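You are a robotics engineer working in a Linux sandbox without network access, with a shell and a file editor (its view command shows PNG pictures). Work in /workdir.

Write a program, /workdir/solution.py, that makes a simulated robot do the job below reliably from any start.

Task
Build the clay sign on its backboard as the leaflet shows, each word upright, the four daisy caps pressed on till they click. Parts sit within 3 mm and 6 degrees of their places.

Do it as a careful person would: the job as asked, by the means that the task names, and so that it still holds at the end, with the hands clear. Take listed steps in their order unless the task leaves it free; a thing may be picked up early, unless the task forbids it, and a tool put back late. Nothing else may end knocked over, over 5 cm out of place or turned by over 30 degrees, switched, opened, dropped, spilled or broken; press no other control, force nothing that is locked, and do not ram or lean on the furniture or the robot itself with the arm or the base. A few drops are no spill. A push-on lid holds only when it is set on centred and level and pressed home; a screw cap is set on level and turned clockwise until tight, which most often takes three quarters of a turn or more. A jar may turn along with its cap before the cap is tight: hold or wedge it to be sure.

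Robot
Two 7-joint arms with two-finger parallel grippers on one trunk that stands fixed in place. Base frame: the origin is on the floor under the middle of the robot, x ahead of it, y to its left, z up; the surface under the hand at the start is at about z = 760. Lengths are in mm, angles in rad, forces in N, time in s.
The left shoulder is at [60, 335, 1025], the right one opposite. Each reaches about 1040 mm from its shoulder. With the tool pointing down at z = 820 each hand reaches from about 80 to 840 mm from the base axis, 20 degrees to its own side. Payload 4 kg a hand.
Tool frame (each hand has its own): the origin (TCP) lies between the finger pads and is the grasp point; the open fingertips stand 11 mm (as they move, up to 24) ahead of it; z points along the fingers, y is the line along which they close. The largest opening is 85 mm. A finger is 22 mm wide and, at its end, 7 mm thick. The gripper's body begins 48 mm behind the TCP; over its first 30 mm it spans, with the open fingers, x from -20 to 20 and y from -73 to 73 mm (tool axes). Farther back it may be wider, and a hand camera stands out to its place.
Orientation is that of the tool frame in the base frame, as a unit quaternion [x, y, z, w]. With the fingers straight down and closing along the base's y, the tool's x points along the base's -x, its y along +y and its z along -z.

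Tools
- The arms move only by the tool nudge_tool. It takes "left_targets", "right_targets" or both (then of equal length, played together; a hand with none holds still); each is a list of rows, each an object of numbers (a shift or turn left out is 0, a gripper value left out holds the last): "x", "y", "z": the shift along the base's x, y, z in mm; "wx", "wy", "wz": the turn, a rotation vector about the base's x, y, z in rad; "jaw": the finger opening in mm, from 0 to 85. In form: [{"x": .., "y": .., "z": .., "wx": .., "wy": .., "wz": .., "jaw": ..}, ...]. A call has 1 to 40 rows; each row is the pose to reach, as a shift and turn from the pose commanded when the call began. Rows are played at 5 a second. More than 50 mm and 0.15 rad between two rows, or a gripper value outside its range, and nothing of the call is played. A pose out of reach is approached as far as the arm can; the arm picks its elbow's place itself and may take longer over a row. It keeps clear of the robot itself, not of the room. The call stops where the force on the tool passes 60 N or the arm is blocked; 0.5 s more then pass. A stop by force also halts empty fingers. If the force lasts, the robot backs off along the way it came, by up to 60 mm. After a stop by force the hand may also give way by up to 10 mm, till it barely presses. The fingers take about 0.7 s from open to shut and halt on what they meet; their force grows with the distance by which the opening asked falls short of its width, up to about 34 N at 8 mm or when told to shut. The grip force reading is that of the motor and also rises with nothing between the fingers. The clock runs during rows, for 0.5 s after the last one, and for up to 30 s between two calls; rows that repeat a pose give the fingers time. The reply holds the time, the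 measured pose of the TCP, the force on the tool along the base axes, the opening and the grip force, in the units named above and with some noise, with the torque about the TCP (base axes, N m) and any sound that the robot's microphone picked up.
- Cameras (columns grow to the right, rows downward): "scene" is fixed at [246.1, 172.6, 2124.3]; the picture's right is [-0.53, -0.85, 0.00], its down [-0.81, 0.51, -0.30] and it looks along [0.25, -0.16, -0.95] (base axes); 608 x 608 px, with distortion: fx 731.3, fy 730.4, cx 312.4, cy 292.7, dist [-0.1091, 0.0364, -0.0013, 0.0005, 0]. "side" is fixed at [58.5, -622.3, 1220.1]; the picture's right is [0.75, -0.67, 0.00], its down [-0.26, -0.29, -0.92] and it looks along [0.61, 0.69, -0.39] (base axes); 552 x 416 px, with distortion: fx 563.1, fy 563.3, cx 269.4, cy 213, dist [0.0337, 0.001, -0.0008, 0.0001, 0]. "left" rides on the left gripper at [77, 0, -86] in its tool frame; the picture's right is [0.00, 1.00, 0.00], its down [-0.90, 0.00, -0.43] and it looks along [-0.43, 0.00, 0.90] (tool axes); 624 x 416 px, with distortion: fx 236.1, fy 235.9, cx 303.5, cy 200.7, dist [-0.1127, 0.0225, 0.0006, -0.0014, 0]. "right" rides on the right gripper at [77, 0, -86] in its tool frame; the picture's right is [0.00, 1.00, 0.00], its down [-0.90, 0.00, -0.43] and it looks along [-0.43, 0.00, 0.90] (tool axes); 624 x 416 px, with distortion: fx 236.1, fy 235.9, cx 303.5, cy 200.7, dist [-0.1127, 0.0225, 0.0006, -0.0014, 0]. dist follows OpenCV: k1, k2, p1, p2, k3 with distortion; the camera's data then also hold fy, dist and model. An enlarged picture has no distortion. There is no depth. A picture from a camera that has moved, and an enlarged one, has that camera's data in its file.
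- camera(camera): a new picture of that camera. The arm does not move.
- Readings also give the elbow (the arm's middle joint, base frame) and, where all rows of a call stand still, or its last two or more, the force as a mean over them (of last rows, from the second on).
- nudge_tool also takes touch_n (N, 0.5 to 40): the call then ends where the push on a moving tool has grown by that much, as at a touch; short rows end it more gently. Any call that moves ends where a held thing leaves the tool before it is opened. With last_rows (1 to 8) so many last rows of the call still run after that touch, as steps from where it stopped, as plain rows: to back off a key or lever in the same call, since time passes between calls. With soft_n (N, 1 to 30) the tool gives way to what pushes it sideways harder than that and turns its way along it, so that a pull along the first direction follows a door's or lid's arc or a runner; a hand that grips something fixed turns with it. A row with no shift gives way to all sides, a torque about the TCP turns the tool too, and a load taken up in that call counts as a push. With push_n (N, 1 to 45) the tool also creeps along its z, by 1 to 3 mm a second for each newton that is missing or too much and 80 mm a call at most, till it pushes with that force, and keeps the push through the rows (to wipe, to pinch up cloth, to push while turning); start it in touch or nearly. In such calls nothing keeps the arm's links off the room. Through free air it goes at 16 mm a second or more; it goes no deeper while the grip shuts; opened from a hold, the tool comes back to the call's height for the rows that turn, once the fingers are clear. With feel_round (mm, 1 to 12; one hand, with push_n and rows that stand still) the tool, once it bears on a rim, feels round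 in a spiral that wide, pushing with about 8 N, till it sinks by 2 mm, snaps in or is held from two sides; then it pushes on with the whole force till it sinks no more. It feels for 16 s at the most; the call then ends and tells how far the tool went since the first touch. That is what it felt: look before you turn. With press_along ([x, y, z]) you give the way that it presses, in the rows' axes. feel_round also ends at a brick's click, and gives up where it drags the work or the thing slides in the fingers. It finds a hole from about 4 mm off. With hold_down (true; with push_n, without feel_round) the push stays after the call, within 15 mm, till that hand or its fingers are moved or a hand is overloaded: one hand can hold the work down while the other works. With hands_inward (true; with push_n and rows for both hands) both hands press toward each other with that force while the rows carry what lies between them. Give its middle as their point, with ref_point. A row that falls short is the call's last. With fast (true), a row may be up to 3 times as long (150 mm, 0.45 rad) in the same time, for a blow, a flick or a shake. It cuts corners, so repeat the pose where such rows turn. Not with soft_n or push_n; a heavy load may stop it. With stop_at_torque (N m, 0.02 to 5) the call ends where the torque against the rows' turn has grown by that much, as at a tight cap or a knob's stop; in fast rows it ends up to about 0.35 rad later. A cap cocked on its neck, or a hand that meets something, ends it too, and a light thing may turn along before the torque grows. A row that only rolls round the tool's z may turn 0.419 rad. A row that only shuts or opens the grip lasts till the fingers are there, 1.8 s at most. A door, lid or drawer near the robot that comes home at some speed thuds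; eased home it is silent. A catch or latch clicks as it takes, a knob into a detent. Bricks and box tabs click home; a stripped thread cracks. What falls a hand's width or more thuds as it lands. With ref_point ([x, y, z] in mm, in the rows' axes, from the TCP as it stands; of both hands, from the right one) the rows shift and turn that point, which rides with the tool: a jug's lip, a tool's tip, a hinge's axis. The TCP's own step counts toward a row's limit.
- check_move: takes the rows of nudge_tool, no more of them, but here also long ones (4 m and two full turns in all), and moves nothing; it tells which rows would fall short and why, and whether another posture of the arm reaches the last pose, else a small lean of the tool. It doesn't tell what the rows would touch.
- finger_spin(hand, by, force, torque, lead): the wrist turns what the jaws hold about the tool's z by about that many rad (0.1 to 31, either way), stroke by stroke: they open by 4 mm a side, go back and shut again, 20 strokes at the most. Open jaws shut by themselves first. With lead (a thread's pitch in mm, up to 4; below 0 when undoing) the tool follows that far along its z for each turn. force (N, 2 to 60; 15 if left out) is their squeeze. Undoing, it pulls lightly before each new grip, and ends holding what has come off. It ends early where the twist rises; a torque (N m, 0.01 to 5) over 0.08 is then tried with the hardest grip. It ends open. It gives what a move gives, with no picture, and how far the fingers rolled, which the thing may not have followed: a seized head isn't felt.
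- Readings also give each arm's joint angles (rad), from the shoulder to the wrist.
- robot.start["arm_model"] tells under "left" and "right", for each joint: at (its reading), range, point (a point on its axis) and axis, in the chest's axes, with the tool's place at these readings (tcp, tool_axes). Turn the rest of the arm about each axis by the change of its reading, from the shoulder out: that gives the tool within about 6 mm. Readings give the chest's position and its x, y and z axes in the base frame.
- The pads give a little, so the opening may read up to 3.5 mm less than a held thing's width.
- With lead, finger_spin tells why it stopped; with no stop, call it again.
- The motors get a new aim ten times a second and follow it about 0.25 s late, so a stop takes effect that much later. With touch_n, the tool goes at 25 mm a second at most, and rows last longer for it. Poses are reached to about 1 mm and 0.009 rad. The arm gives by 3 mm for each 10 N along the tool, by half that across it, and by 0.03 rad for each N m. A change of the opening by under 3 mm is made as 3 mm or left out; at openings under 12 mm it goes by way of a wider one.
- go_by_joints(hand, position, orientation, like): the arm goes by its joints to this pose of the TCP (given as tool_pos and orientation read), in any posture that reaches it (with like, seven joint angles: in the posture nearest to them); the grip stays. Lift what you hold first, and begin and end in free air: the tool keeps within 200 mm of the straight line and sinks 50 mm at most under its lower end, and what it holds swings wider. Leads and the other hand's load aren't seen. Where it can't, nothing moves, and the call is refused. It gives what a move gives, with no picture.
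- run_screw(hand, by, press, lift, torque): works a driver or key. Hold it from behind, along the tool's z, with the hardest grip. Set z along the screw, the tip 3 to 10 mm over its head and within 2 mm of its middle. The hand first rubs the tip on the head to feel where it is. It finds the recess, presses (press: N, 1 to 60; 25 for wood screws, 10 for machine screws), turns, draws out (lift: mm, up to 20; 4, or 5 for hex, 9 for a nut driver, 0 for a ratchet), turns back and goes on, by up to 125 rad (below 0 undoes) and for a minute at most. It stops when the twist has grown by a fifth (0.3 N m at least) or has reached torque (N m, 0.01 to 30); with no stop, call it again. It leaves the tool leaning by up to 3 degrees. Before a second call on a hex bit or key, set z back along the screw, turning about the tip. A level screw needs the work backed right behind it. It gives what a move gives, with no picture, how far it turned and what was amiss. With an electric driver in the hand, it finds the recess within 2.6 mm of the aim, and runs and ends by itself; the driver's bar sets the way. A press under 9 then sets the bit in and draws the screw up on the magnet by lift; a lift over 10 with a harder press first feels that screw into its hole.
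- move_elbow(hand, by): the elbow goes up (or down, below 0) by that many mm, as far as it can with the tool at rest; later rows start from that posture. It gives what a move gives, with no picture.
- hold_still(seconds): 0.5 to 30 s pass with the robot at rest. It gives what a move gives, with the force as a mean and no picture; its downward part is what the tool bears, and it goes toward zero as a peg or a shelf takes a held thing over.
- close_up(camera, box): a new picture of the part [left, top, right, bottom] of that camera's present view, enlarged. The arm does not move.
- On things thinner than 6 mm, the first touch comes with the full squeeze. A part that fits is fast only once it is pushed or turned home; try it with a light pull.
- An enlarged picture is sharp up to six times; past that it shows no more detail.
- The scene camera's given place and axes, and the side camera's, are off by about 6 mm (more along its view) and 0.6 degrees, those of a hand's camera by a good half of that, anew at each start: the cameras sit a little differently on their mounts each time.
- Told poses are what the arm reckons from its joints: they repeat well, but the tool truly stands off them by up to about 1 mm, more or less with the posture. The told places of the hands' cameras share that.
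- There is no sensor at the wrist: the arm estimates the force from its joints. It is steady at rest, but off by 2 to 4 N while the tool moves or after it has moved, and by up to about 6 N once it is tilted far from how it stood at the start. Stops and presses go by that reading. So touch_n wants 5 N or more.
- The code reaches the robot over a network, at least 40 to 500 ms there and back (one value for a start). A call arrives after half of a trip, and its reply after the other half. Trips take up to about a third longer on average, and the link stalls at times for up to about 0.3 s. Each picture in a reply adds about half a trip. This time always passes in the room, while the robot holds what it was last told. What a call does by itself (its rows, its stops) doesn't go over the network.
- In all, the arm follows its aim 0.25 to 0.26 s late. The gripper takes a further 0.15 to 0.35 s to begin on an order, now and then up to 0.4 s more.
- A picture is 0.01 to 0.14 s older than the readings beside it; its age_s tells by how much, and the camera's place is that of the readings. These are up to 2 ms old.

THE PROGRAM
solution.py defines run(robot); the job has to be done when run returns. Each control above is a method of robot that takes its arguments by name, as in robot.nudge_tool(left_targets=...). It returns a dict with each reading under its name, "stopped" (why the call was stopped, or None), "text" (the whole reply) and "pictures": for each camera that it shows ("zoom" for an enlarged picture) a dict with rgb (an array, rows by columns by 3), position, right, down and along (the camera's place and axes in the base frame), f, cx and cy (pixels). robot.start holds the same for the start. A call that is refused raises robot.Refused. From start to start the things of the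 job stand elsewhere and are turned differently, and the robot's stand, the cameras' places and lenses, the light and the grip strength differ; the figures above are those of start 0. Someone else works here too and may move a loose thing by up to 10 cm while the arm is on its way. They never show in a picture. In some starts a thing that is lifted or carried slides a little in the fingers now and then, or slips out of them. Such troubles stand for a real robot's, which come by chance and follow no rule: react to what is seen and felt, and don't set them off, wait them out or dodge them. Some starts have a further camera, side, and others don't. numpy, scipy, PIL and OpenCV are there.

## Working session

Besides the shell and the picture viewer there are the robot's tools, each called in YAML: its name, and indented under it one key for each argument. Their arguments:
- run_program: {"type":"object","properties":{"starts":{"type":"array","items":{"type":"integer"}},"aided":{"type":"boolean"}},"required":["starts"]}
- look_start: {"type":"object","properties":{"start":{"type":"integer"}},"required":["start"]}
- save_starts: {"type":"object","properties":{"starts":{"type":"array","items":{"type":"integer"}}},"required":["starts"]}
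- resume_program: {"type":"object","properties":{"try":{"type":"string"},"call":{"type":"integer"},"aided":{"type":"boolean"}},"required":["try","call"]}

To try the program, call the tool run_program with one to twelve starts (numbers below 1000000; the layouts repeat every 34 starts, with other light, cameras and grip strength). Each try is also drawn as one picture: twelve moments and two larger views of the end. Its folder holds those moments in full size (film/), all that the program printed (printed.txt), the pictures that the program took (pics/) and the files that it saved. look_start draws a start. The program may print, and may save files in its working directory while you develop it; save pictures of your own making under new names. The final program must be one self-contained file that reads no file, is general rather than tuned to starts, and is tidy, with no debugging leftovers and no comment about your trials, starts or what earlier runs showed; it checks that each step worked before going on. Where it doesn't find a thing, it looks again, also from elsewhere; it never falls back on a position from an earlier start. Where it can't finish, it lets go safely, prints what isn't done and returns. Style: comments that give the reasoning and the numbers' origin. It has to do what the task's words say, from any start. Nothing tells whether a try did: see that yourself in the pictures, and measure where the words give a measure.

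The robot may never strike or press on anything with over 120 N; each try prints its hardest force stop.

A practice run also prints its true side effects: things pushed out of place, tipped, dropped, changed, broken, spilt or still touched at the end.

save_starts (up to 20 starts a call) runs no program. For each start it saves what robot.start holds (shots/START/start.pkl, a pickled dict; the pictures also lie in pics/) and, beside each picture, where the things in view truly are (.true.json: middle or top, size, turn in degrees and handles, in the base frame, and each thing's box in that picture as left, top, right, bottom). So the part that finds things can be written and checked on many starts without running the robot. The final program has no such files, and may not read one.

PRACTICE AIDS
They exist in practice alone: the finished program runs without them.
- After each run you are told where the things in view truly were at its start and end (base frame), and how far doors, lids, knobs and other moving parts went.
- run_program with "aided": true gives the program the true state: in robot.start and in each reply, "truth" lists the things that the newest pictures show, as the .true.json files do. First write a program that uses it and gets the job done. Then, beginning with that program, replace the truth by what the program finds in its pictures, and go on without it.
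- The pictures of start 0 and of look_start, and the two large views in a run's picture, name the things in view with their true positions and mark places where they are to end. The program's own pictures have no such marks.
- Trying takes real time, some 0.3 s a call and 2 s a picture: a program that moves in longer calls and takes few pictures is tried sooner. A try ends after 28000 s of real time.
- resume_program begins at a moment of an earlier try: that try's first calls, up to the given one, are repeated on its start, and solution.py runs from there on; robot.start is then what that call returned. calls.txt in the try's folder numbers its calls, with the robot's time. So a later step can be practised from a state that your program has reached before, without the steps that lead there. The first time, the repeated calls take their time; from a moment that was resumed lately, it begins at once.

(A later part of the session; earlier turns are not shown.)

View /tmp/s224.png

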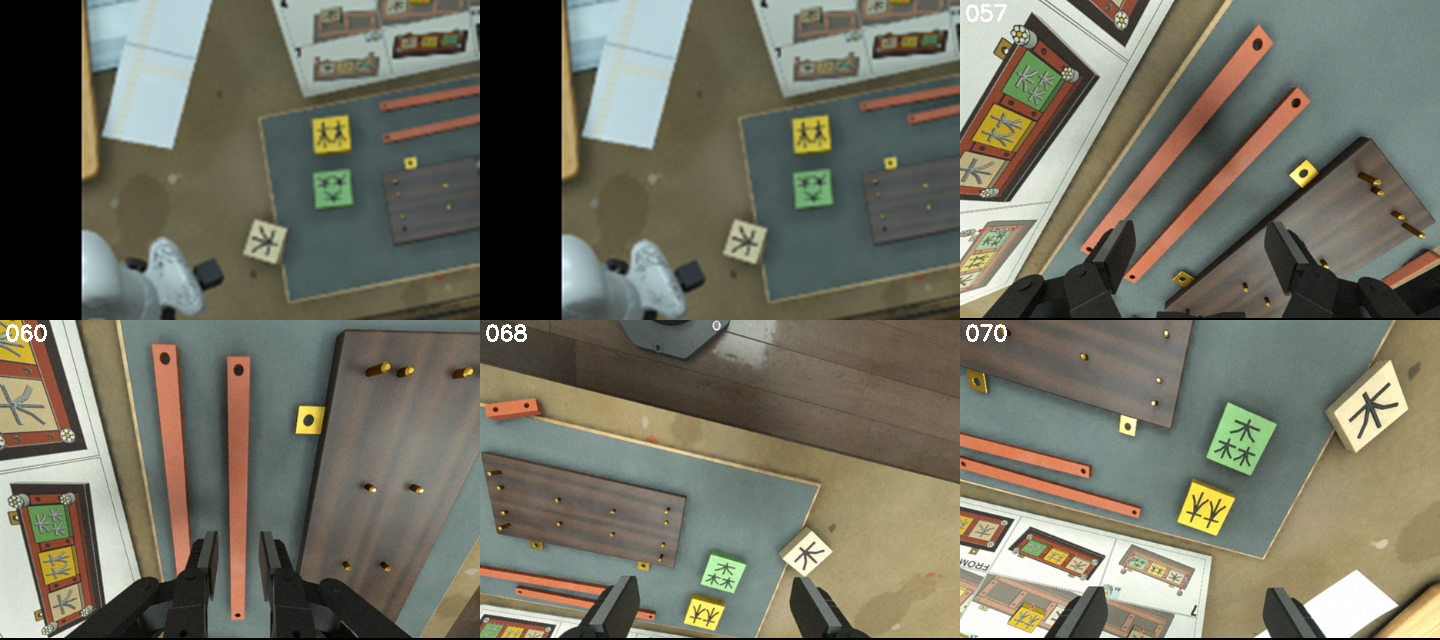

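View /tmp/ends.png

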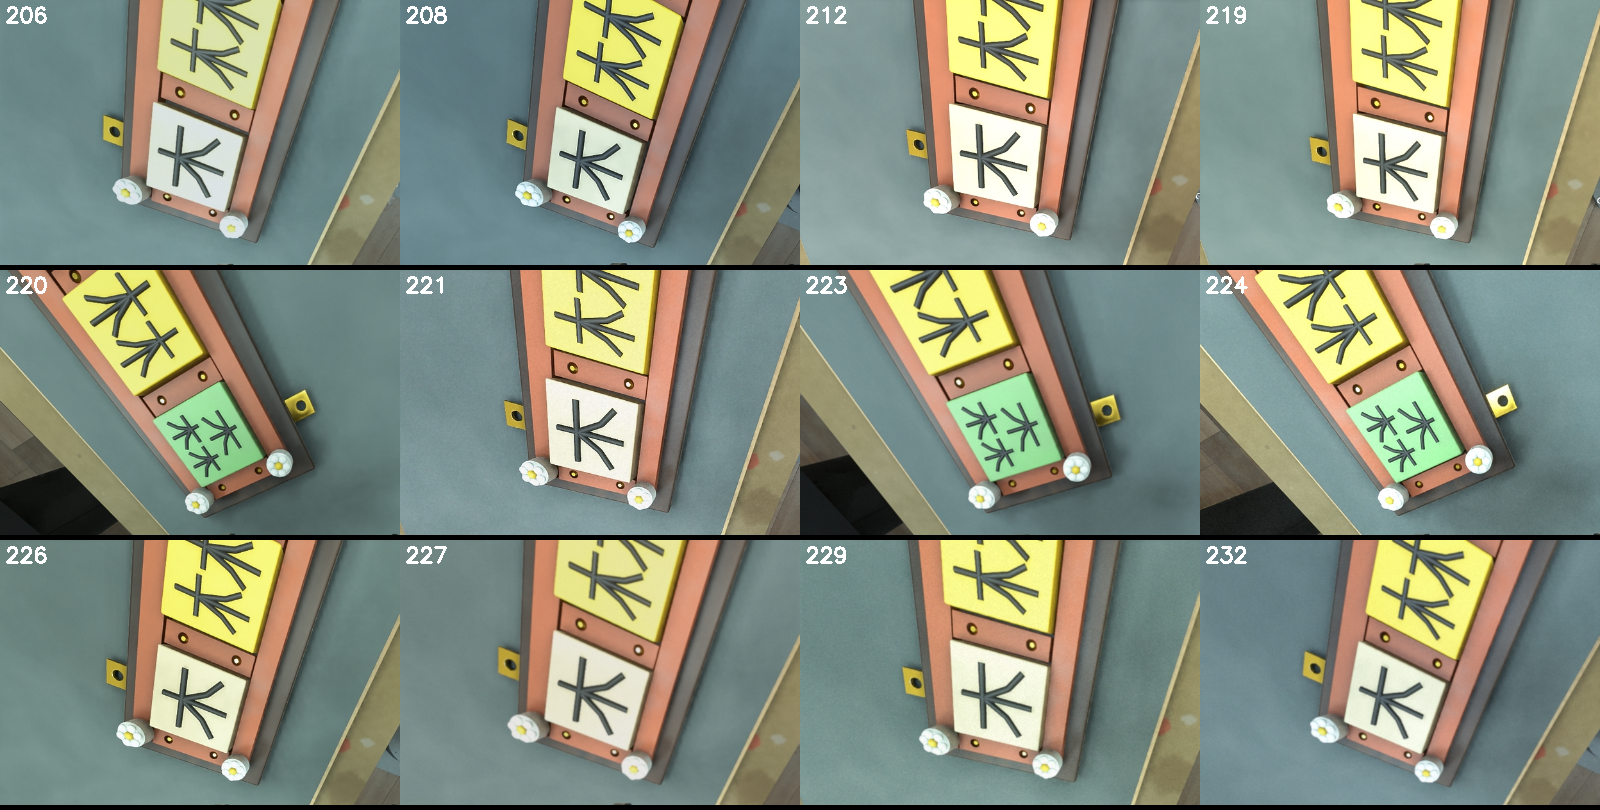

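run_program:
  starts: [238,241,243,244,245,247,251,256,262,265,270,271]

```text
start 238: the program ran to its end; ended at 1267 s after 615 calls; force stops 0; side effects: none; picture: runs/020_start238/film.png
truly, at the start (base frame, mm): long frame strip middle [693.0, 60.0, 773.0], turned -89.0 degrees; long frame strip middle [741.0, 55.0, 773.0], turned -91.0 degrees; short frame strip middle [458.0, -193.0, 764.0], turned -10.0 degrees; short frame strip middle [512.0, -241.0, 772.0], turned -59.0 degrees; short frame strip middle [611.0, -257.0, 767.0], turned -85.0 degrees; short frame strip middle [580.0, -175.0, 773.0], turned 167.0 degrees; word tile middle [602.0, 330.0, 777.0], turned 100.0 degrees; word tile middle [727.0, 269.0, 777.0], turned 144.0 degrees; word tile middle [518.0, 299.0, 777.0], turned 83.0 degrees; daisy cap middle [509.0, -120.0, 775.0], turned -153.0 degrees; daisy cap middle [631.0, -202.0, 775.0], turned -52.0 degrees; daisy cap middle [724.0, -148.0, 775.0], turned -104.0 degrees; daisy cap middle [796.0, -229.0, 766.0], turned 80.0 degrees; sign backboard middle [589.0, 60.0, 783.0], turned -90.0 degrees; sign work board middle [620.0, 60.0, 764.0], turned -90.0 degrees
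truly, at the end (base frame, mm): long frame strip middle [545.0, 60.0, 785.0], turned -90.0 degrees; long frame strip middle [618.0, 60.0, 785.0], turned -90.0 degrees; short frame strip middle [582.0, 167.0, 785.0], turned 89.0 degrees; short frame strip middle [582.0, 24.0, 785.0], turned 90.0 degrees; short frame strip middle [581.0, 96.0, 785.0], turned 90.0 degrees; short frame strip middle [581.0, -47.0, 785.0], turned 90.0 degrees; word tile middle [582.0, 132.0, 789.0], turned -90.0 degrees; word tile middle [582.0, 60.0, 789.0], turned -90.0 degrees; word tile middle [581.0, -12.0, 789.0], turned -90.0 degrees; daisy cap middle [545.0, 167.0, 797.0], turned 130.0 degrees; daisy cap middle [618.0, -47.0, 797.0], turned 105.0 degrees; daisy cap middle [618.0, 167.0, 797.0], turned -30.0 degrees; daisy cap middle [546.0, -48.0, 797.0], turned -73.0 degrees
truly, parts that move: cat's head turns from -20 (shut) to 20 (open) degrees: -0 at the start, -0 to -0 on the way, -0 at the end
Setback: the left hand was stopped in row 4 (left hand): the held thing left the tool; the commanded pose is now the measured one.
Setback: the left hand was stopped in row 21 (left hand): the held thing left the tool; the commanded pose is now the measured one.
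Setback: the left hand was stopped in row 14 (left hand): the held thing left the tool; the commanded pose is now the measured one.
Setback: the left hand was stopped in row 8 (left hand): the held thing left the tool; the commanded pose is now the measured one.
Setback: the left hand was stopped in row 4 (left hand): the held thing left the tool; the commanded pose is now the measured one.
Setback: the left hand was stopped in row 5 (left hand): the held thing left the tool; the commanded pose is now the measured one.
The sign is finished.

start 241: the program ran to its end; ended at 743 s after 436 calls; force stops 0; side effects: none; picture: runs/020_start241/film.png
truly, at the start (base frame, mm): long frame strip middle [743.0, 110.0, 773.0], turned -89.0 degrees; long frame strip middle [791.0, 105.0, 773.0], turned -91.0 degrees; short frame strip middle [542.0, -13.0, 773.0], turned 5.0 degrees; short frame strip middle [562.0, -179.0, 773.0], turned 9.0 degrees; short frame strip middle [648.0, -172.0, 773.0], turned 70.0 degrees; short frame strip middle [835.0, -188.0, 767.0], turned 167.0 degrees; word tile middle [691.0, 425.0, 773.0], turned 0.0 degrees; word tile middle [762.0, 300.0, 777.0], turned -95.0 degrees; word tile middle [586.0, 381.0, 777.0], turned 127.0 degrees; daisy cap middle [695.0, -55.0, 775.0], turned 151.0 degrees; daisy cap middle [740.0, -172.0, 775.0], turned 170.0 degrees; daisy cap middle [814.0, -50.0, 775.0], turned -123.0 degrees; daisy cap middle [722.0, -115.0, 775.0], turned 153.0 degrees; sign backboard middle [639.0, 110.0, 783.0], turned -90.0 degrees; sign work board middle [670.0, 110.0, 764.0], turned -90.0 degrees
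truly, at the end (base frame, mm): long frame strip middle [596.0, 110.0, 785.0], turned -90.0 degrees; long frame strip middle [669.0, 111.0, 785.0], turned -90.0 degrees; short frame strip middle [633.0, 146.0, 785.0], turned 90.0 degrees; short frame strip middle [633.0, 75.0, 785.0], turned 90.0 degrees; short frame strip middle [633.0, 3.0, 785.0], turned -90.0 degrees; short frame strip middle [633.0, 217.0, 785.0], turned 90.0 degrees; word tile middle [633.0, 181.0, 789.0], turned -90.0 degrees; word tile middle [632.0, 110.0, 789.0], turned -90.0 degrees; word tile middle [633.0, 38.0, 789.0], turned -90.0 degrees; daisy cap middle [668.0, 3.0, 797.0], turned 61.0 degrees; daisy cap middle [669.0, 218.0, 797.0], turned 126.0 degrees; daisy cap middle [596.0, 3.0, 797.0], turned -114.0 degrees; daisy cap middle [596.0, 218.0, 797.0], turned 162.0 degrees
The sign is finished.

start 243: the program ran to its end; ended at 816 s after 455 calls; force stops 0; side effects: none; picture: runs/020_start243/film.png
truly, at the start (base frame, mm): long frame strip middle [693.0, 10.0, 773.0], turned -89.0 degrees; long frame strip middle [741.0, 5.0, 773.0], turned -91.0 degrees; short frame strip middle [585.0, -280.0, 773.0], turned 3.0 degrees; short frame strip middle [782.0, -282.0, 764.0], turned 159.0 degrees; short frame strip middle [622.0, -224.0, 773.0], turned 102.0 degrees; short frame strip middle [457.0, -85.0, 764.0], turned 172.0 degrees; word tile middle [494.0, 261.0, 777.0], turned -179.0 degrees; word tile middle [746.0, 229.0, 777.0], turned 89.0 degrees; word tile middle [464.0, 147.0, 775.0], turned -105.0 degrees; daisy cap middle [438.0, -253.0, 766.0], turned -177.0 degrees; daisy cap middle [504.0, -146.0, 775.0], turned 122.0 degrees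; daisy cap middle [750.0, -218.0, 775.0], turned -173.0 degrees; daisy cap middle [729.0, -302.0, 766.0], turned 149.0 degrees; sign backboard middle [589.0, 10.0, 783.0], turned -90.0 degrees; sign work board middle [620.0, 10.0, 764.0], turned -90.0 degrees; clay sign leaflet middle [892.0, 27.0, 893.0], turned -91.0 degrees
truly, at the end (base frame, mm): long frame strip middle [545.0, 9.0, 785.0], turned -90.0 degrees; long frame strip middle [618.0, 10.0, 785.0], turned 90.0 degrees; short frame strip middle [581.0, -26.0, 785.0], turned 90.0 degrees; short frame strip middle [581.0, -98.0, 785.0], turned 90.0 degrees; short frame strip middle [581.0, 45.0, 785.0], turned -90.0 degrees; short frame strip middle [581.0, 117.0, 785.0], turned -90.0 degrees; word tile middle [582.0, 81.0, 789.0], turned -90.0 degrees; word tile middle [581.0, 8.0, 789.0], turned -90.0 degrees; word tile middle [581.0, -62.0, 789.0], turned -90.0 degrees; daisy cap middle [618.0, 117.0, 797.0], turned 116.0 degrees; daisy cap middle [545.0, -98.0, 797.0], turned 52.0 degrees; daisy cap middle [545.0, 117.0, 797.0], turned 179.0 degrees; daisy cap middle [617.0, -98.0, 797.0], turned 161.0 degrees
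The sign is finished.

start 244: the program ran to its end; ended at 771 s after 458 calls; force stops 0; side effects: none; picture: runs/020_start244/film.png
truly, at the start (base frame, mm): long frame strip middle [593.0, 10.0, 773.0], turned -89.0 degrees; long frame strip middle [641.0, 5.0, 773.0], turned -91.0 degrees; short frame strip middle [367.0, 50.0, 772.0], turned 73.0 degrees; short frame strip middle [434.0, -308.0, 764.0], turned -90.0 degrees; short frame strip middle [377.0, 7.0, 773.0], turned -109.0 degrees; short frame strip middle [582.0, -180.0, 773.0], turned -140.0 degrees; word tile middle [526.0, 242.0, 777.0], turned 10.0 degrees; word tile middle [621.0, 231.0, 777.0], turned 91.0 degrees; word tile middle [394.0, 247.0, 777.0], turned -3.0 degrees; daisy cap middle [650.0, -266.0, 775.0], turned -162.0 degrees; daisy cap middle [518.0, -157.0, 775.0], turned -77.0 degrees; daisy cap middle [679.0, -182.0, 769.0], turned 94.0 degrees; daisy cap middle [567.0, -282.0, 775.0], turned -163.0 degrees; sign backboard middle [489.0, 10.0, 783.0], turned -90.0 degrees; sign work board middle [520.0, 10.0, 764.0], turned -90.0 degrees; burnt clay offcut middle [840.0, -326.0, 764.0], turned -38.0 degrees
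truly, at the end (base frame, mm): long frame strip middle [445.0, 11.0, 785.0], turned -90.0 degrees; long frame strip middle [518.0, 11.0, 785.0], turned -90.0 degrees; short frame strip middle [482.0, -96.0, 785.0], turned -90.0 degrees; short frame strip middle [481.0, 119.0, 785.0], turned -90.0 degrees; short frame strip middle [481.0, 47.0, 785.0], turned 90.0 degrees; short frame strip middle [482.0, -24.0, 785.0], turned -90.0 degrees; word tile middle [482.0, 83.0, 789.0], turned -90.0 degrees; word tile middle [481.0, 11.0, 789.0], turned -90.0 degrees; word tile middle [482.0, -60.0, 789.0], turned -90.0 degrees; daisy cap middle [446.0, -96.0, 797.0], turned 137.0 degrees; daisy cap middle [518.0, -96.0, 797.0], turned 78.0 degrees; daisy cap middle [517.0, 119.0, 797.0], turned 57.0 degrees; daisy cap middle [445.0, 119.0, 797.0], turned -76.0 degrees
truly, parts that move: cat's head turns from -20 (shut) to 20 (open) degrees: -0 at the start, -0 to -0 on the way, -0 at the end
Setback: no daisy cap lies where one was seen.
The sign is finished.

start 245: the program ran to its end; ended at 820 s after 396 calls; force stops 0; side effects: none; picture: runs/020_start245/film.png
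truly, at the start (base frame, mm): long frame strip middle [693.0, -40.0, 773.0], turned -89.0 degrees; long frame strip middle [741.0, -45.0, 773.0], turned -91.0 degrees; short frame strip middle [692.0, -352.0, 770.0], turned -15.0 degrees; short frame strip middle [741.0, -341.0, 772.0], turned -37.0 degrees; short frame strip middle [651.0, -235.0, 773.0], turned 54.0 degrees; short frame strip middle [553.0, -271.0, 773.0], turned -24.0 degrees; word tile middle [583.0, 263.0, 776.0], turned 46.0 degrees; word tile middle [746.0, 119.0, 777.0], turned 92.0 degrees; word tile middle [466.0, 145.0, 775.0], turned 150.0 degrees; daisy cap middle [459.0, -222.0, 766.0], turned -1.0 degrees; daisy cap middle [629.0, -322.0, 775.0], turned 56.0 degrees; daisy cap middle [759.0, -248.0, 775.0], turned -127.0 degrees; daisy cap middle [558.0, -214.0, 775.0], turned -161.0 degrees; sign backboard middle [589.0, -40.0, 783.0], turned -90.0 degrees; sign work board middle [620.0, -40.0, 764.0], turned -90.0 degrees
truly, at the end (base frame, mm): long frame strip middle [543.0, -38.0, 785.0], turned -91.0 degrees; long frame strip middle [615.0, -40.0, 785.0], turned -91.0 degrees; short frame strip middle [580.0, -4.0, 785.0], turned 89.0 degrees; short frame strip middle [581.0, 68.0, 785.0], turned 89.0 degrees; short frame strip middle [577.0, -147.0, 785.0], turned 89.0 degrees; short frame strip middle [578.0, -75.0, 785.0], turned -90.0 degrees; word tile middle [581.0, 31.0, 789.0], turned -91.0 degrees; word tile middle [579.0, -39.0, 789.0], turned -91.0 degrees; word tile middle [577.0, -110.0, 789.0], turned -90.0 degrees; daisy cap middle [545.0, 69.0, 797.0], turned 118.0 degrees; daisy cap middle [613.0, -147.0, 797.0], turned 128.0 degrees; daisy cap middle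 [541.0, -146.0, 797.0], turned -131.0 degrees; daisy cap middle [617.0, 67.0, 797.0], turned -178.0 degrees
The sign is finished.

start 247: the program ran to its end; ended at 769 s after 432 calls; force stops 0; side effects: none; picture: runs/020_start247/film.png
truly, at the start (base frame, mm): long frame strip middle [643.0, -90.0, 773.0], turned -89.0 degrees; long frame strip middle [691.0, -95.0, 773.0], turned -91.0 degrees; short frame strip middle [415.0, -264.0, 771.0], turned -133.0 degrees; short frame strip middle [524.0, -275.0, 773.0], turned 178.0 degrees; short frame strip middle [420.0, -114.0, 772.0], turned -36.0 degrees; short frame strip middle [576.0, -388.0, 773.0], turned -8.0 degrees; word tile middle [547.0, 122.0, 777.0], turned 172.0 degrees; word tile middle [694.0, 115.0, 777.0], turned -30.0 degrees; word tile middle [441.0, 127.0, 777.0], turned 143.0 degrees; daisy cap middle [690.0, -399.0, 770.0], turned -70.0 degrees; daisy cap middle [406.0, -332.0, 766.0], turned -77.0 degrees; daisy cap middle [688.0, -270.0, 775.0], turned -90.0 degrees; daisy cap middle [637.0, -422.0, 766.0], turned -72.0 degrees; sign backboard middle [539.0, -90.0, 783.0], turned -90.0 degrees; sign work board middle [570.0, -90.0, 764.0], turned -90.0 degrees; clay sign leaflet middle [852.0, -91.0, 893.0], turned -90.0 degrees
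truly, at the end (base frame, mm): long frame strip middle [495.0, -88.0, 785.0], turned -90.0 degrees; long frame strip middle [568.0, -89.0, 785.0], turned -90.0 degrees; short frame strip middle [531.0, -125.0, 785.0], turned 90.0 degrees; short frame strip middle [531.0, -53.0, 785.0], turned -90.0 degrees; short frame strip middle [532.0, 18.0, 785.0], turned -90.0 degrees; short frame strip middle [531.0, -196.0, 785.0], turned -90.0 degrees; word tile middle [533.0, -17.0, 789.0], turned -90.0 degrees; word tile middle [531.0, -90.0, 789.0], turned -90.0 degrees; word tile middle [531.0, -160.0, 789.0], turned -90.0 degrees; daisy cap middle [495.0, -196.0, 797.0], turned -133.0 degrees; daisy cap middle [495.0, 18.0, 797.0], turned 42.0 degrees; daisy cap middle [567.0, -196.0, 797.0], turned 75.0 degrees; daisy cap middle [568.0, 18.0, 797.0], turned -50.0 degrees
The sign is finished.

start 251: the program ran to its end; ended at 697 s after 400 calls; force stops 0; side effects: none; picture: runs/020_start251/film.png
truly, at the start (base frame, mm): long frame strip middle [643.0, 60.0, 773.0], turned -89.0 degrees; long frame strip middle [691.0, 55.0, 773.0], turned -91.0 degrees; short frame strip middle [418.0, 92.0, 772.0], turned -138.0 degrees; short frame strip middle [448.0, -186.0, 773.0], turned -118.0 degrees; short frame strip middle [470.0, -120.0, 773.0], turned -152.0 degrees; short frame strip middle [691.0, -174.0, 773.0], turned -104.0 degrees; word tile middle [558.0, 336.0, 777.0], turned 131.0 degrees; word tile middle [679.0, 275.0, 777.0], turned -37.0 degrees; word tile middle [438.0, 242.0, 777.0], turned -81.0 degrees; daisy cap middle [438.0, -22.0, 775.0], turned -39.0 degrees; daisy cap middle [446.0, -68.0, 775.0], turned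 7.0 degrees; daisy cap middle [688.0, -120.0, 775.0], turned -90.0 degrees; daisy cap middle [528.0, -254.0, 766.0], turned 28.0 degrees; sign backboard middle [539.0, 60.0, 783.0], turned -90.0 degrees; sign work board middle [570.0, 60.0, 764.0], turned -90.0 degrees
truly, at the end (base frame, mm): long frame strip middle [496.0, 61.0, 785.0], turned -90.0 degrees; long frame strip middle [568.0, 60.0, 785.0], turned -90.0 degrees; short frame strip middle [533.0, 96.0, 785.0], turned -90.0 degrees; short frame strip middle [531.0, 168.0, 785.0], turned -90.0 degrees; short frame strip middle [532.0, 24.0, 785.0], turned 90.0 degrees; short frame strip middle [533.0, -47.0, 785.0], turned 90.0 degrees; word tile middle [531.0, 132.0, 789.0], turned -90.0 degrees; word tile middle [532.0, 59.0, 789.0], turned -90.0 degrees; word tile middle [532.0, -12.0, 789.0], turned -90.0 degrees; daisy cap middle [568.0, 168.0, 797.0], turned 176.0 degrees; daisy cap middle [496.0, 168.0, 797.0], turned 113.0 degrees; daisy cap middle [568.0, -47.0, 797.0], turned 71.0 degrees; daisy cap middle [496.0, -47.0, 797.0], turned -52.0 degrees
The sign is finished.

start 256: the program ran to its end; ended at 840 s after 440 calls; force stops 0; side effects: none; picture: runs/020_start256/film.png
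truly, at the start (base frame, mm): long frame strip middle [593.0, -40.0, 773.0], turned -89.0 degrees; long frame strip middle [641.0, -45.0, 773.0], turned -91.0 degrees; short frame strip middle [373.0, -235.0, 773.0], turned -91.0 degrees; short frame strip middle [495.0, -327.0, 773.0], turned 46.0 degrees; short frame strip middle [402.0, -77.0, 773.0], turned 173.0 degrees; short frame strip middle [425.0, -343.0, 772.0], turned -1.0 degrees; word tile middle [415.0, 172.0, 777.0], turned -21.0 degrees; word tile middle [625.0, 130.0, 777.0], turned 23.0 degrees; word tile middle [363.0, 23.0, 774.0], turned 90.0 degrees; daisy cap middle [667.0, -354.0, 769.0], turned -1.0 degrees; daisy cap middle [356.0, -180.0, 766.0], turned 44.0 degrees; daisy cap middle [644.0, -260.0, 775.0], turned 52.0 degrees; daisy cap middle [541.0, -253.0, 775.0], turned -4.0 degrees; sign backboard middle [489.0, -40.0, 783.0], turned -90.0 degrees; sign work board middle [520.0, -40.0, 764.0], turned -90.0 degrees
truly, at the end (base frame, mm): long frame strip middle [446.0, -40.0, 785.0], turned -90.0 degrees; long frame strip middle [518.0, -39.0, 785.0], turned -90.0 degrees; short frame strip middle [482.0, -4.0, 785.0], turned -90.0 degrees; short frame strip middle [482.0, 68.0, 785.0], turned -90.0 degrees; short frame strip middle [481.0, -75.0, 785.0], turned 90.0 degrees; short frame strip middle [481.0, -147.0, 785.0], turned 90.0 degrees; word tile middle [482.0, 32.0, 789.0], turned -91.0 degrees; word tile middle [482.0, -40.0, 789.0], turned -90.0 degrees; word tile middle [481.0, -111.0, 789.0], turned -90.0 degrees; daisy cap middle [445.0, -147.0, 797.0], turned 11.0 degrees; daisy cap middle [445.0, 68.0, 797.0], turned 160.0 degrees; daisy cap middle [517.0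, 68.0, 797.0], turned 96.0 degrees; daisy cap middle [518.0, -147.0, 797.0], turned 95.0 degrees
Setback: the right hand was stopped in row 12 (right hand): the held thing left the tool; the commanded pose is now the measured one.
The sign is finished.

start 262: the program ran to its end; ended at 702 s after 398 calls; force stops 0; side effects: none; picture: runs/020_start262/film.png
truly, at the start (base frame, mm): long frame strip middle [593.0, 10.0, 773.0], turned -89.0 degrees; long frame strip middle [641.0, 5.0, 773.0], turned -91.0 degrees; short frame strip middle [401.0, -219.0, 773.0], turned 28.0 degrees; short frame strip middle [370.0, -45.0, 772.0], turned -147.0 degrees; short frame strip middle [564.0, -170.0, 773.0], turned -60.0 degrees; short frame strip middle [629.0, -221.0, 773.0], turned -10.0 degrees; word tile middle [370.0, 167.0, 776.0], turned -112.0 degrees; word tile middle [632.0, 225.0, 777.0], turned -52.0 degrees; word tile middle [406.0, 299.0, 777.0], turned -119.0 degrees; daisy cap middle [398.0, -297.0, 769.0], turned 179.0 degrees; daisy cap middle [457.0, -256.0, 775.0], turned -169.0 degrees; daisy cap middle [644.0, -146.0, 775.0], turned -173.0 degrees; daisy cap middle [560.0, -278.0, 775.0], turned 116.0 degrees; sign backboard middle [489.0, 10.0, 783.0], turned -90.0 degrees; sign work board middle [520.0, 10.0, 764.0], turned -90.0 degrees; clay sign leaflet middle [816.0, 32.0, 893.0], turned -88.0 degrees
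truly, at the end (base frame, mm): long frame strip middle [446.0, 11.0, 785.0], turned -90.0 degrees; long frame strip middle [518.0, 11.0, 785.0], turned -90.0 degrees; short frame strip middle [482.0, -25.0, 785.0], turned -90.0 degrees; short frame strip middle [482.0, -96.0, 785.0], turned 90.0 degrees; short frame strip middle [482.0, 48.0, 785.0], turned 90.0 degrees; short frame strip middle [482.0, 119.0, 785.0], turned 90.0 degrees; word tile middle [481.0, 84.0, 789.0], turned -90.0 degrees; word tile middle [482.0, 11.0, 789.0], turned -90.0 degrees; word tile middle [481.0, -60.0, 789.0], turned -90.0 degrees; daisy cap middle [446.0, 119.0, 797.0], turned -132.0 degrees; daisy cap middle [518.0, -96.0, 797.0], turned -10.0 degrees; daisy cap middle [446.0, -96.0, 797.0], turned -111.0 degrees; daisy cap middle [518.0, 119.0, 797.0], turned 94.0 degrees
The sign is finished.

start 265: the program ran to its end; ended at 845 s after 413 calls; force stops 0; side effects: none; picture: runs/020_start265/film.png
truly, at the start (base frame, mm): long frame strip middle [643.0, 110.0, 773.0], turned -89.0 degrees; long frame strip middle [691.0, 105.0, 773.0], turned -91.0 degrees; short frame strip middle [550.0, -192.0, 772.0], turned -8.0 degrees; short frame strip middle [444.0, -141.0, 773.0], turned -92.0 degrees; short frame strip middle [416.0, -91.0, 771.0], turned 52.0 degrees; short frame strip middle [714.0, -170.0, 773.0], turned -28.0 degrees; word tile middle [614.0, 425.0, 774.0], turned 164.0 degrees; word tile middle [690.0, 277.0, 777.0], turned 54.0 degrees; word tile middle [511.0, 419.0, 774.0], turned 86.0 degrees; daisy cap middle [408.0, -18.0, 766.0], turned 57.0 degrees; daisy cap middle [479.0, -177.0, 775.0], turned -142.0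 degrees; daisy cap middle [729.0, -56.0, 769.0], turned 83.0 degrees; daisy cap middle [645.0, -169.0, 775.0], turned -116.0 degrees; sign backboard middle [539.0, 110.0, 783.0], turned -90.0 degrees; sign work board middle [570.0, 110.0, 764.0], turned -90.0 degrees; clay sign leaflet middle [855.0, 198.0, 893.0], turned -86.0 degrees
truly, at the end (base frame, mm): long frame strip middle [496.0, 111.0, 785.0], turned -90.0 degrees; long frame strip middle [568.0, 111.0, 785.0], turned -90.0 degrees; short frame strip middle [532.0, 3.0, 785.0], turned 91.0 degrees; short frame strip middle [532.0, 218.0, 785.0], turned -90.0 degrees; short frame strip middle [532.0, 146.0, 785.0], turned 90.0 degrees; short frame strip middle [532.0, 75.0, 785.0], turned 90.0 degrees; word tile middle [532.0, 182.0, 789.0], turned -90.0 degrees; word tile middle [532.0, 110.0, 789.0], turned -90.0 degrees; word tile middle [532.0, 39.0, 789.0], turned -90.0 degrees; daisy cap middle [495.0, 218.0, 797.0], turned 179.0 degrees; daisy cap middle [568.0, 218.0, 797.0], turned -121.0 degrees; daisy cap middle [496.0, 3.0, 797.0], turned -175.0 degrees; daisy cap middle [568.0, 3.0, 797.0], turned 36.0 degrees
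truly, parts that move: cat's head turns from -20 (shut) to 20 (open) degrees: -0 at the start, -0 to -0 on the way, -0 at the end
The sign is finished.

start 270: the program ran to its end; ended at 764 s after 416 calls; force stops 0; side effects: none; picture: runs/020_start270/film.png
truly, at the start (base frame, mm): long frame strip middle [693.0, 10.0, 773.0], turned -89.0 degrees; long frame strip middle [741.0, 5.0, 773.0], turned -91.0 degrees; short frame strip middle [498.0, -296.0, 771.0], turned -33.0 degrees; short frame strip middle [744.0, -254.0, 773.0], turned -86.0 degrees; short frame strip middle [530.0, -158.0, 773.0], turned -91.0 degrees; short frame strip middle [595.0, -161.0, 773.0], turned 27.0 degrees; word tile middle [656.0, 192.0, 777.0], turned 25.0 degrees; word tile middle [743.0, 180.0, 777.0], turned 115.0 degrees; word tile middle [572.0, 197.0, 777.0], turned -77.0 degrees; daisy cap middle [608.0, -279.0, 775.0], turned -122.0 degrees; daisy cap middle [579.0, -220.0, 775.0], turned 167.0 degrees; daisy cap middle [801.0, -161.0, 769.0], turned -175.0 degrees; daisy cap middle [672.0, -165.0, 775.0], turned -143.0 degrees; sign backboard middle [589.0, 10.0, 783.0], turned -90.0 degrees; sign work board middle [620.0, 10.0, 764.0], turned -90.0 degrees
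truly, at the end (base frame, mm): long frame strip middle [545.0, 11.0, 785.0], turned -90.0 degrees; long frame strip middle [618.0, 11.0, 785.0], turned -90.0 degrees; short frame strip middle [582.0, -25.0, 785.0], turned 90.0 degrees; short frame strip middle [582.0, 46.0, 785.0], turned 90.0 degrees; short frame strip middle [581.0, 118.0, 785.0], turned 90.0 degrees; short frame strip middle [582.0, -97.0, 785.0], turned -89.0 degrees; word tile middle [581.0, 82.0, 789.0], turned -90.0 degrees; word tile middle [581.0, 10.0, 789.0], turned -89.0 degrees; word tile middle [582.0, -61.0, 789.0], turned -90.0 degrees; daisy cap middle [546.0, -97.0, 797.0], turned 166.0 degrees; daisy cap middle [618.0, -97.0, 797.0], turned -33.0 degrees; daisy cap middle [618.0, 118.0, 797.0], turned 99.0 degrees; daisy cap middle [546.0, 118.0, 797.0], turned 10.0 degrees
Setback: no short frame strip is in sight.
The sign is finished.

start 271: the program ran to its end; ended at 861 s after 445 calls; force stops 0; side effects: none; picture: runs/020_start271/film.png
truly, at the start (base frame, mm): long frame strip middle [743.0, -90.0, 773.0], turned -89.0 degrees; long frame strip middle [791.0, -95.0, 773.0], turned -91.0 degrees; short frame strip middle [530.0, -158.0, 773.0], turned 16.0 degrees; short frame strip middle [782.0, -324.0, 773.0], turned 74.0 degrees; short frame strip middle [545.0, -370.0, 773.0], turned -78.0 degrees; short frame strip middle [636.0, -289.0, 773.0], turned -171.0 degrees; word tile middle [535.0, 202.0, 777.0], turned 60.0 degrees; word tile middle [763.0, 129.0, 777.0], turned 133.0 degrees; word tile middle [517.0, 86.0, 776.0], turned 69.0 degrees; daisy cap middle [687.0, -259.0, 775.0], turned 2.0 degrees; daisy cap middle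 [510.0, -54.0, 766.0], turned -118.0 degrees; daisy cap middle [827.0, -138.0, 770.0], turned 164.0 degrees; daisy cap middle [782.0, -371.0, 775.0], turned 47.0 degrees; sign backboard middle [639.0, -90.0, 783.0], turned -90.0 degrees; sign work board middle [670.0, -90.0, 764.0], turned -90.0 degrees
truly, at the end (base frame, mm): long frame strip middle [596.0, -91.0, 785.0], turned -90.0 degrees; long frame strip middle [669.0, -90.0, 785.0], turned -90.0 degrees; short frame strip middle [632.0, -197.0, 785.0], turned -90.0 degrees; short frame strip middle [632.0, 17.0, 785.0], turned 90.0 degrees; short frame strip middle [632.0, -55.0, 785.0], turned -90.0 degrees; short frame strip middle [632.0, -126.0, 785.0], turned 90.0 degrees; word tile middle [632.0, -20.0, 789.0], turned -91.0 degrees; word tile middle [632.0, -90.0, 789.0], turned -90.0 degrees; word tile middle [633.0, -161.0, 789.0], turned -90.0 degrees; daisy cap middle [668.0, -198.0, 797.0], turned 166.0 degrees; daisy cap middle [596.0, 17.0, 797.0], turned -118.0 degrees; daisy cap middle [596.0, -198.0, 797.0], turned -157.0 degrees; daisy cap middle [668.0, 17.0, 797.0], turned 76.0 degrees
Setback: the two-tree tile has been moved.
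The sign is finished.
```

```bash
cd /workdir && md5sum solution.py && wc -l solution.py && ls runs | tail -5
```

```text
fbb694db37f8faf0bb29602fafe27101  solution.py
2168 solution.py
020_start256
020_start262
020_start265
020_start270
020_start271
```

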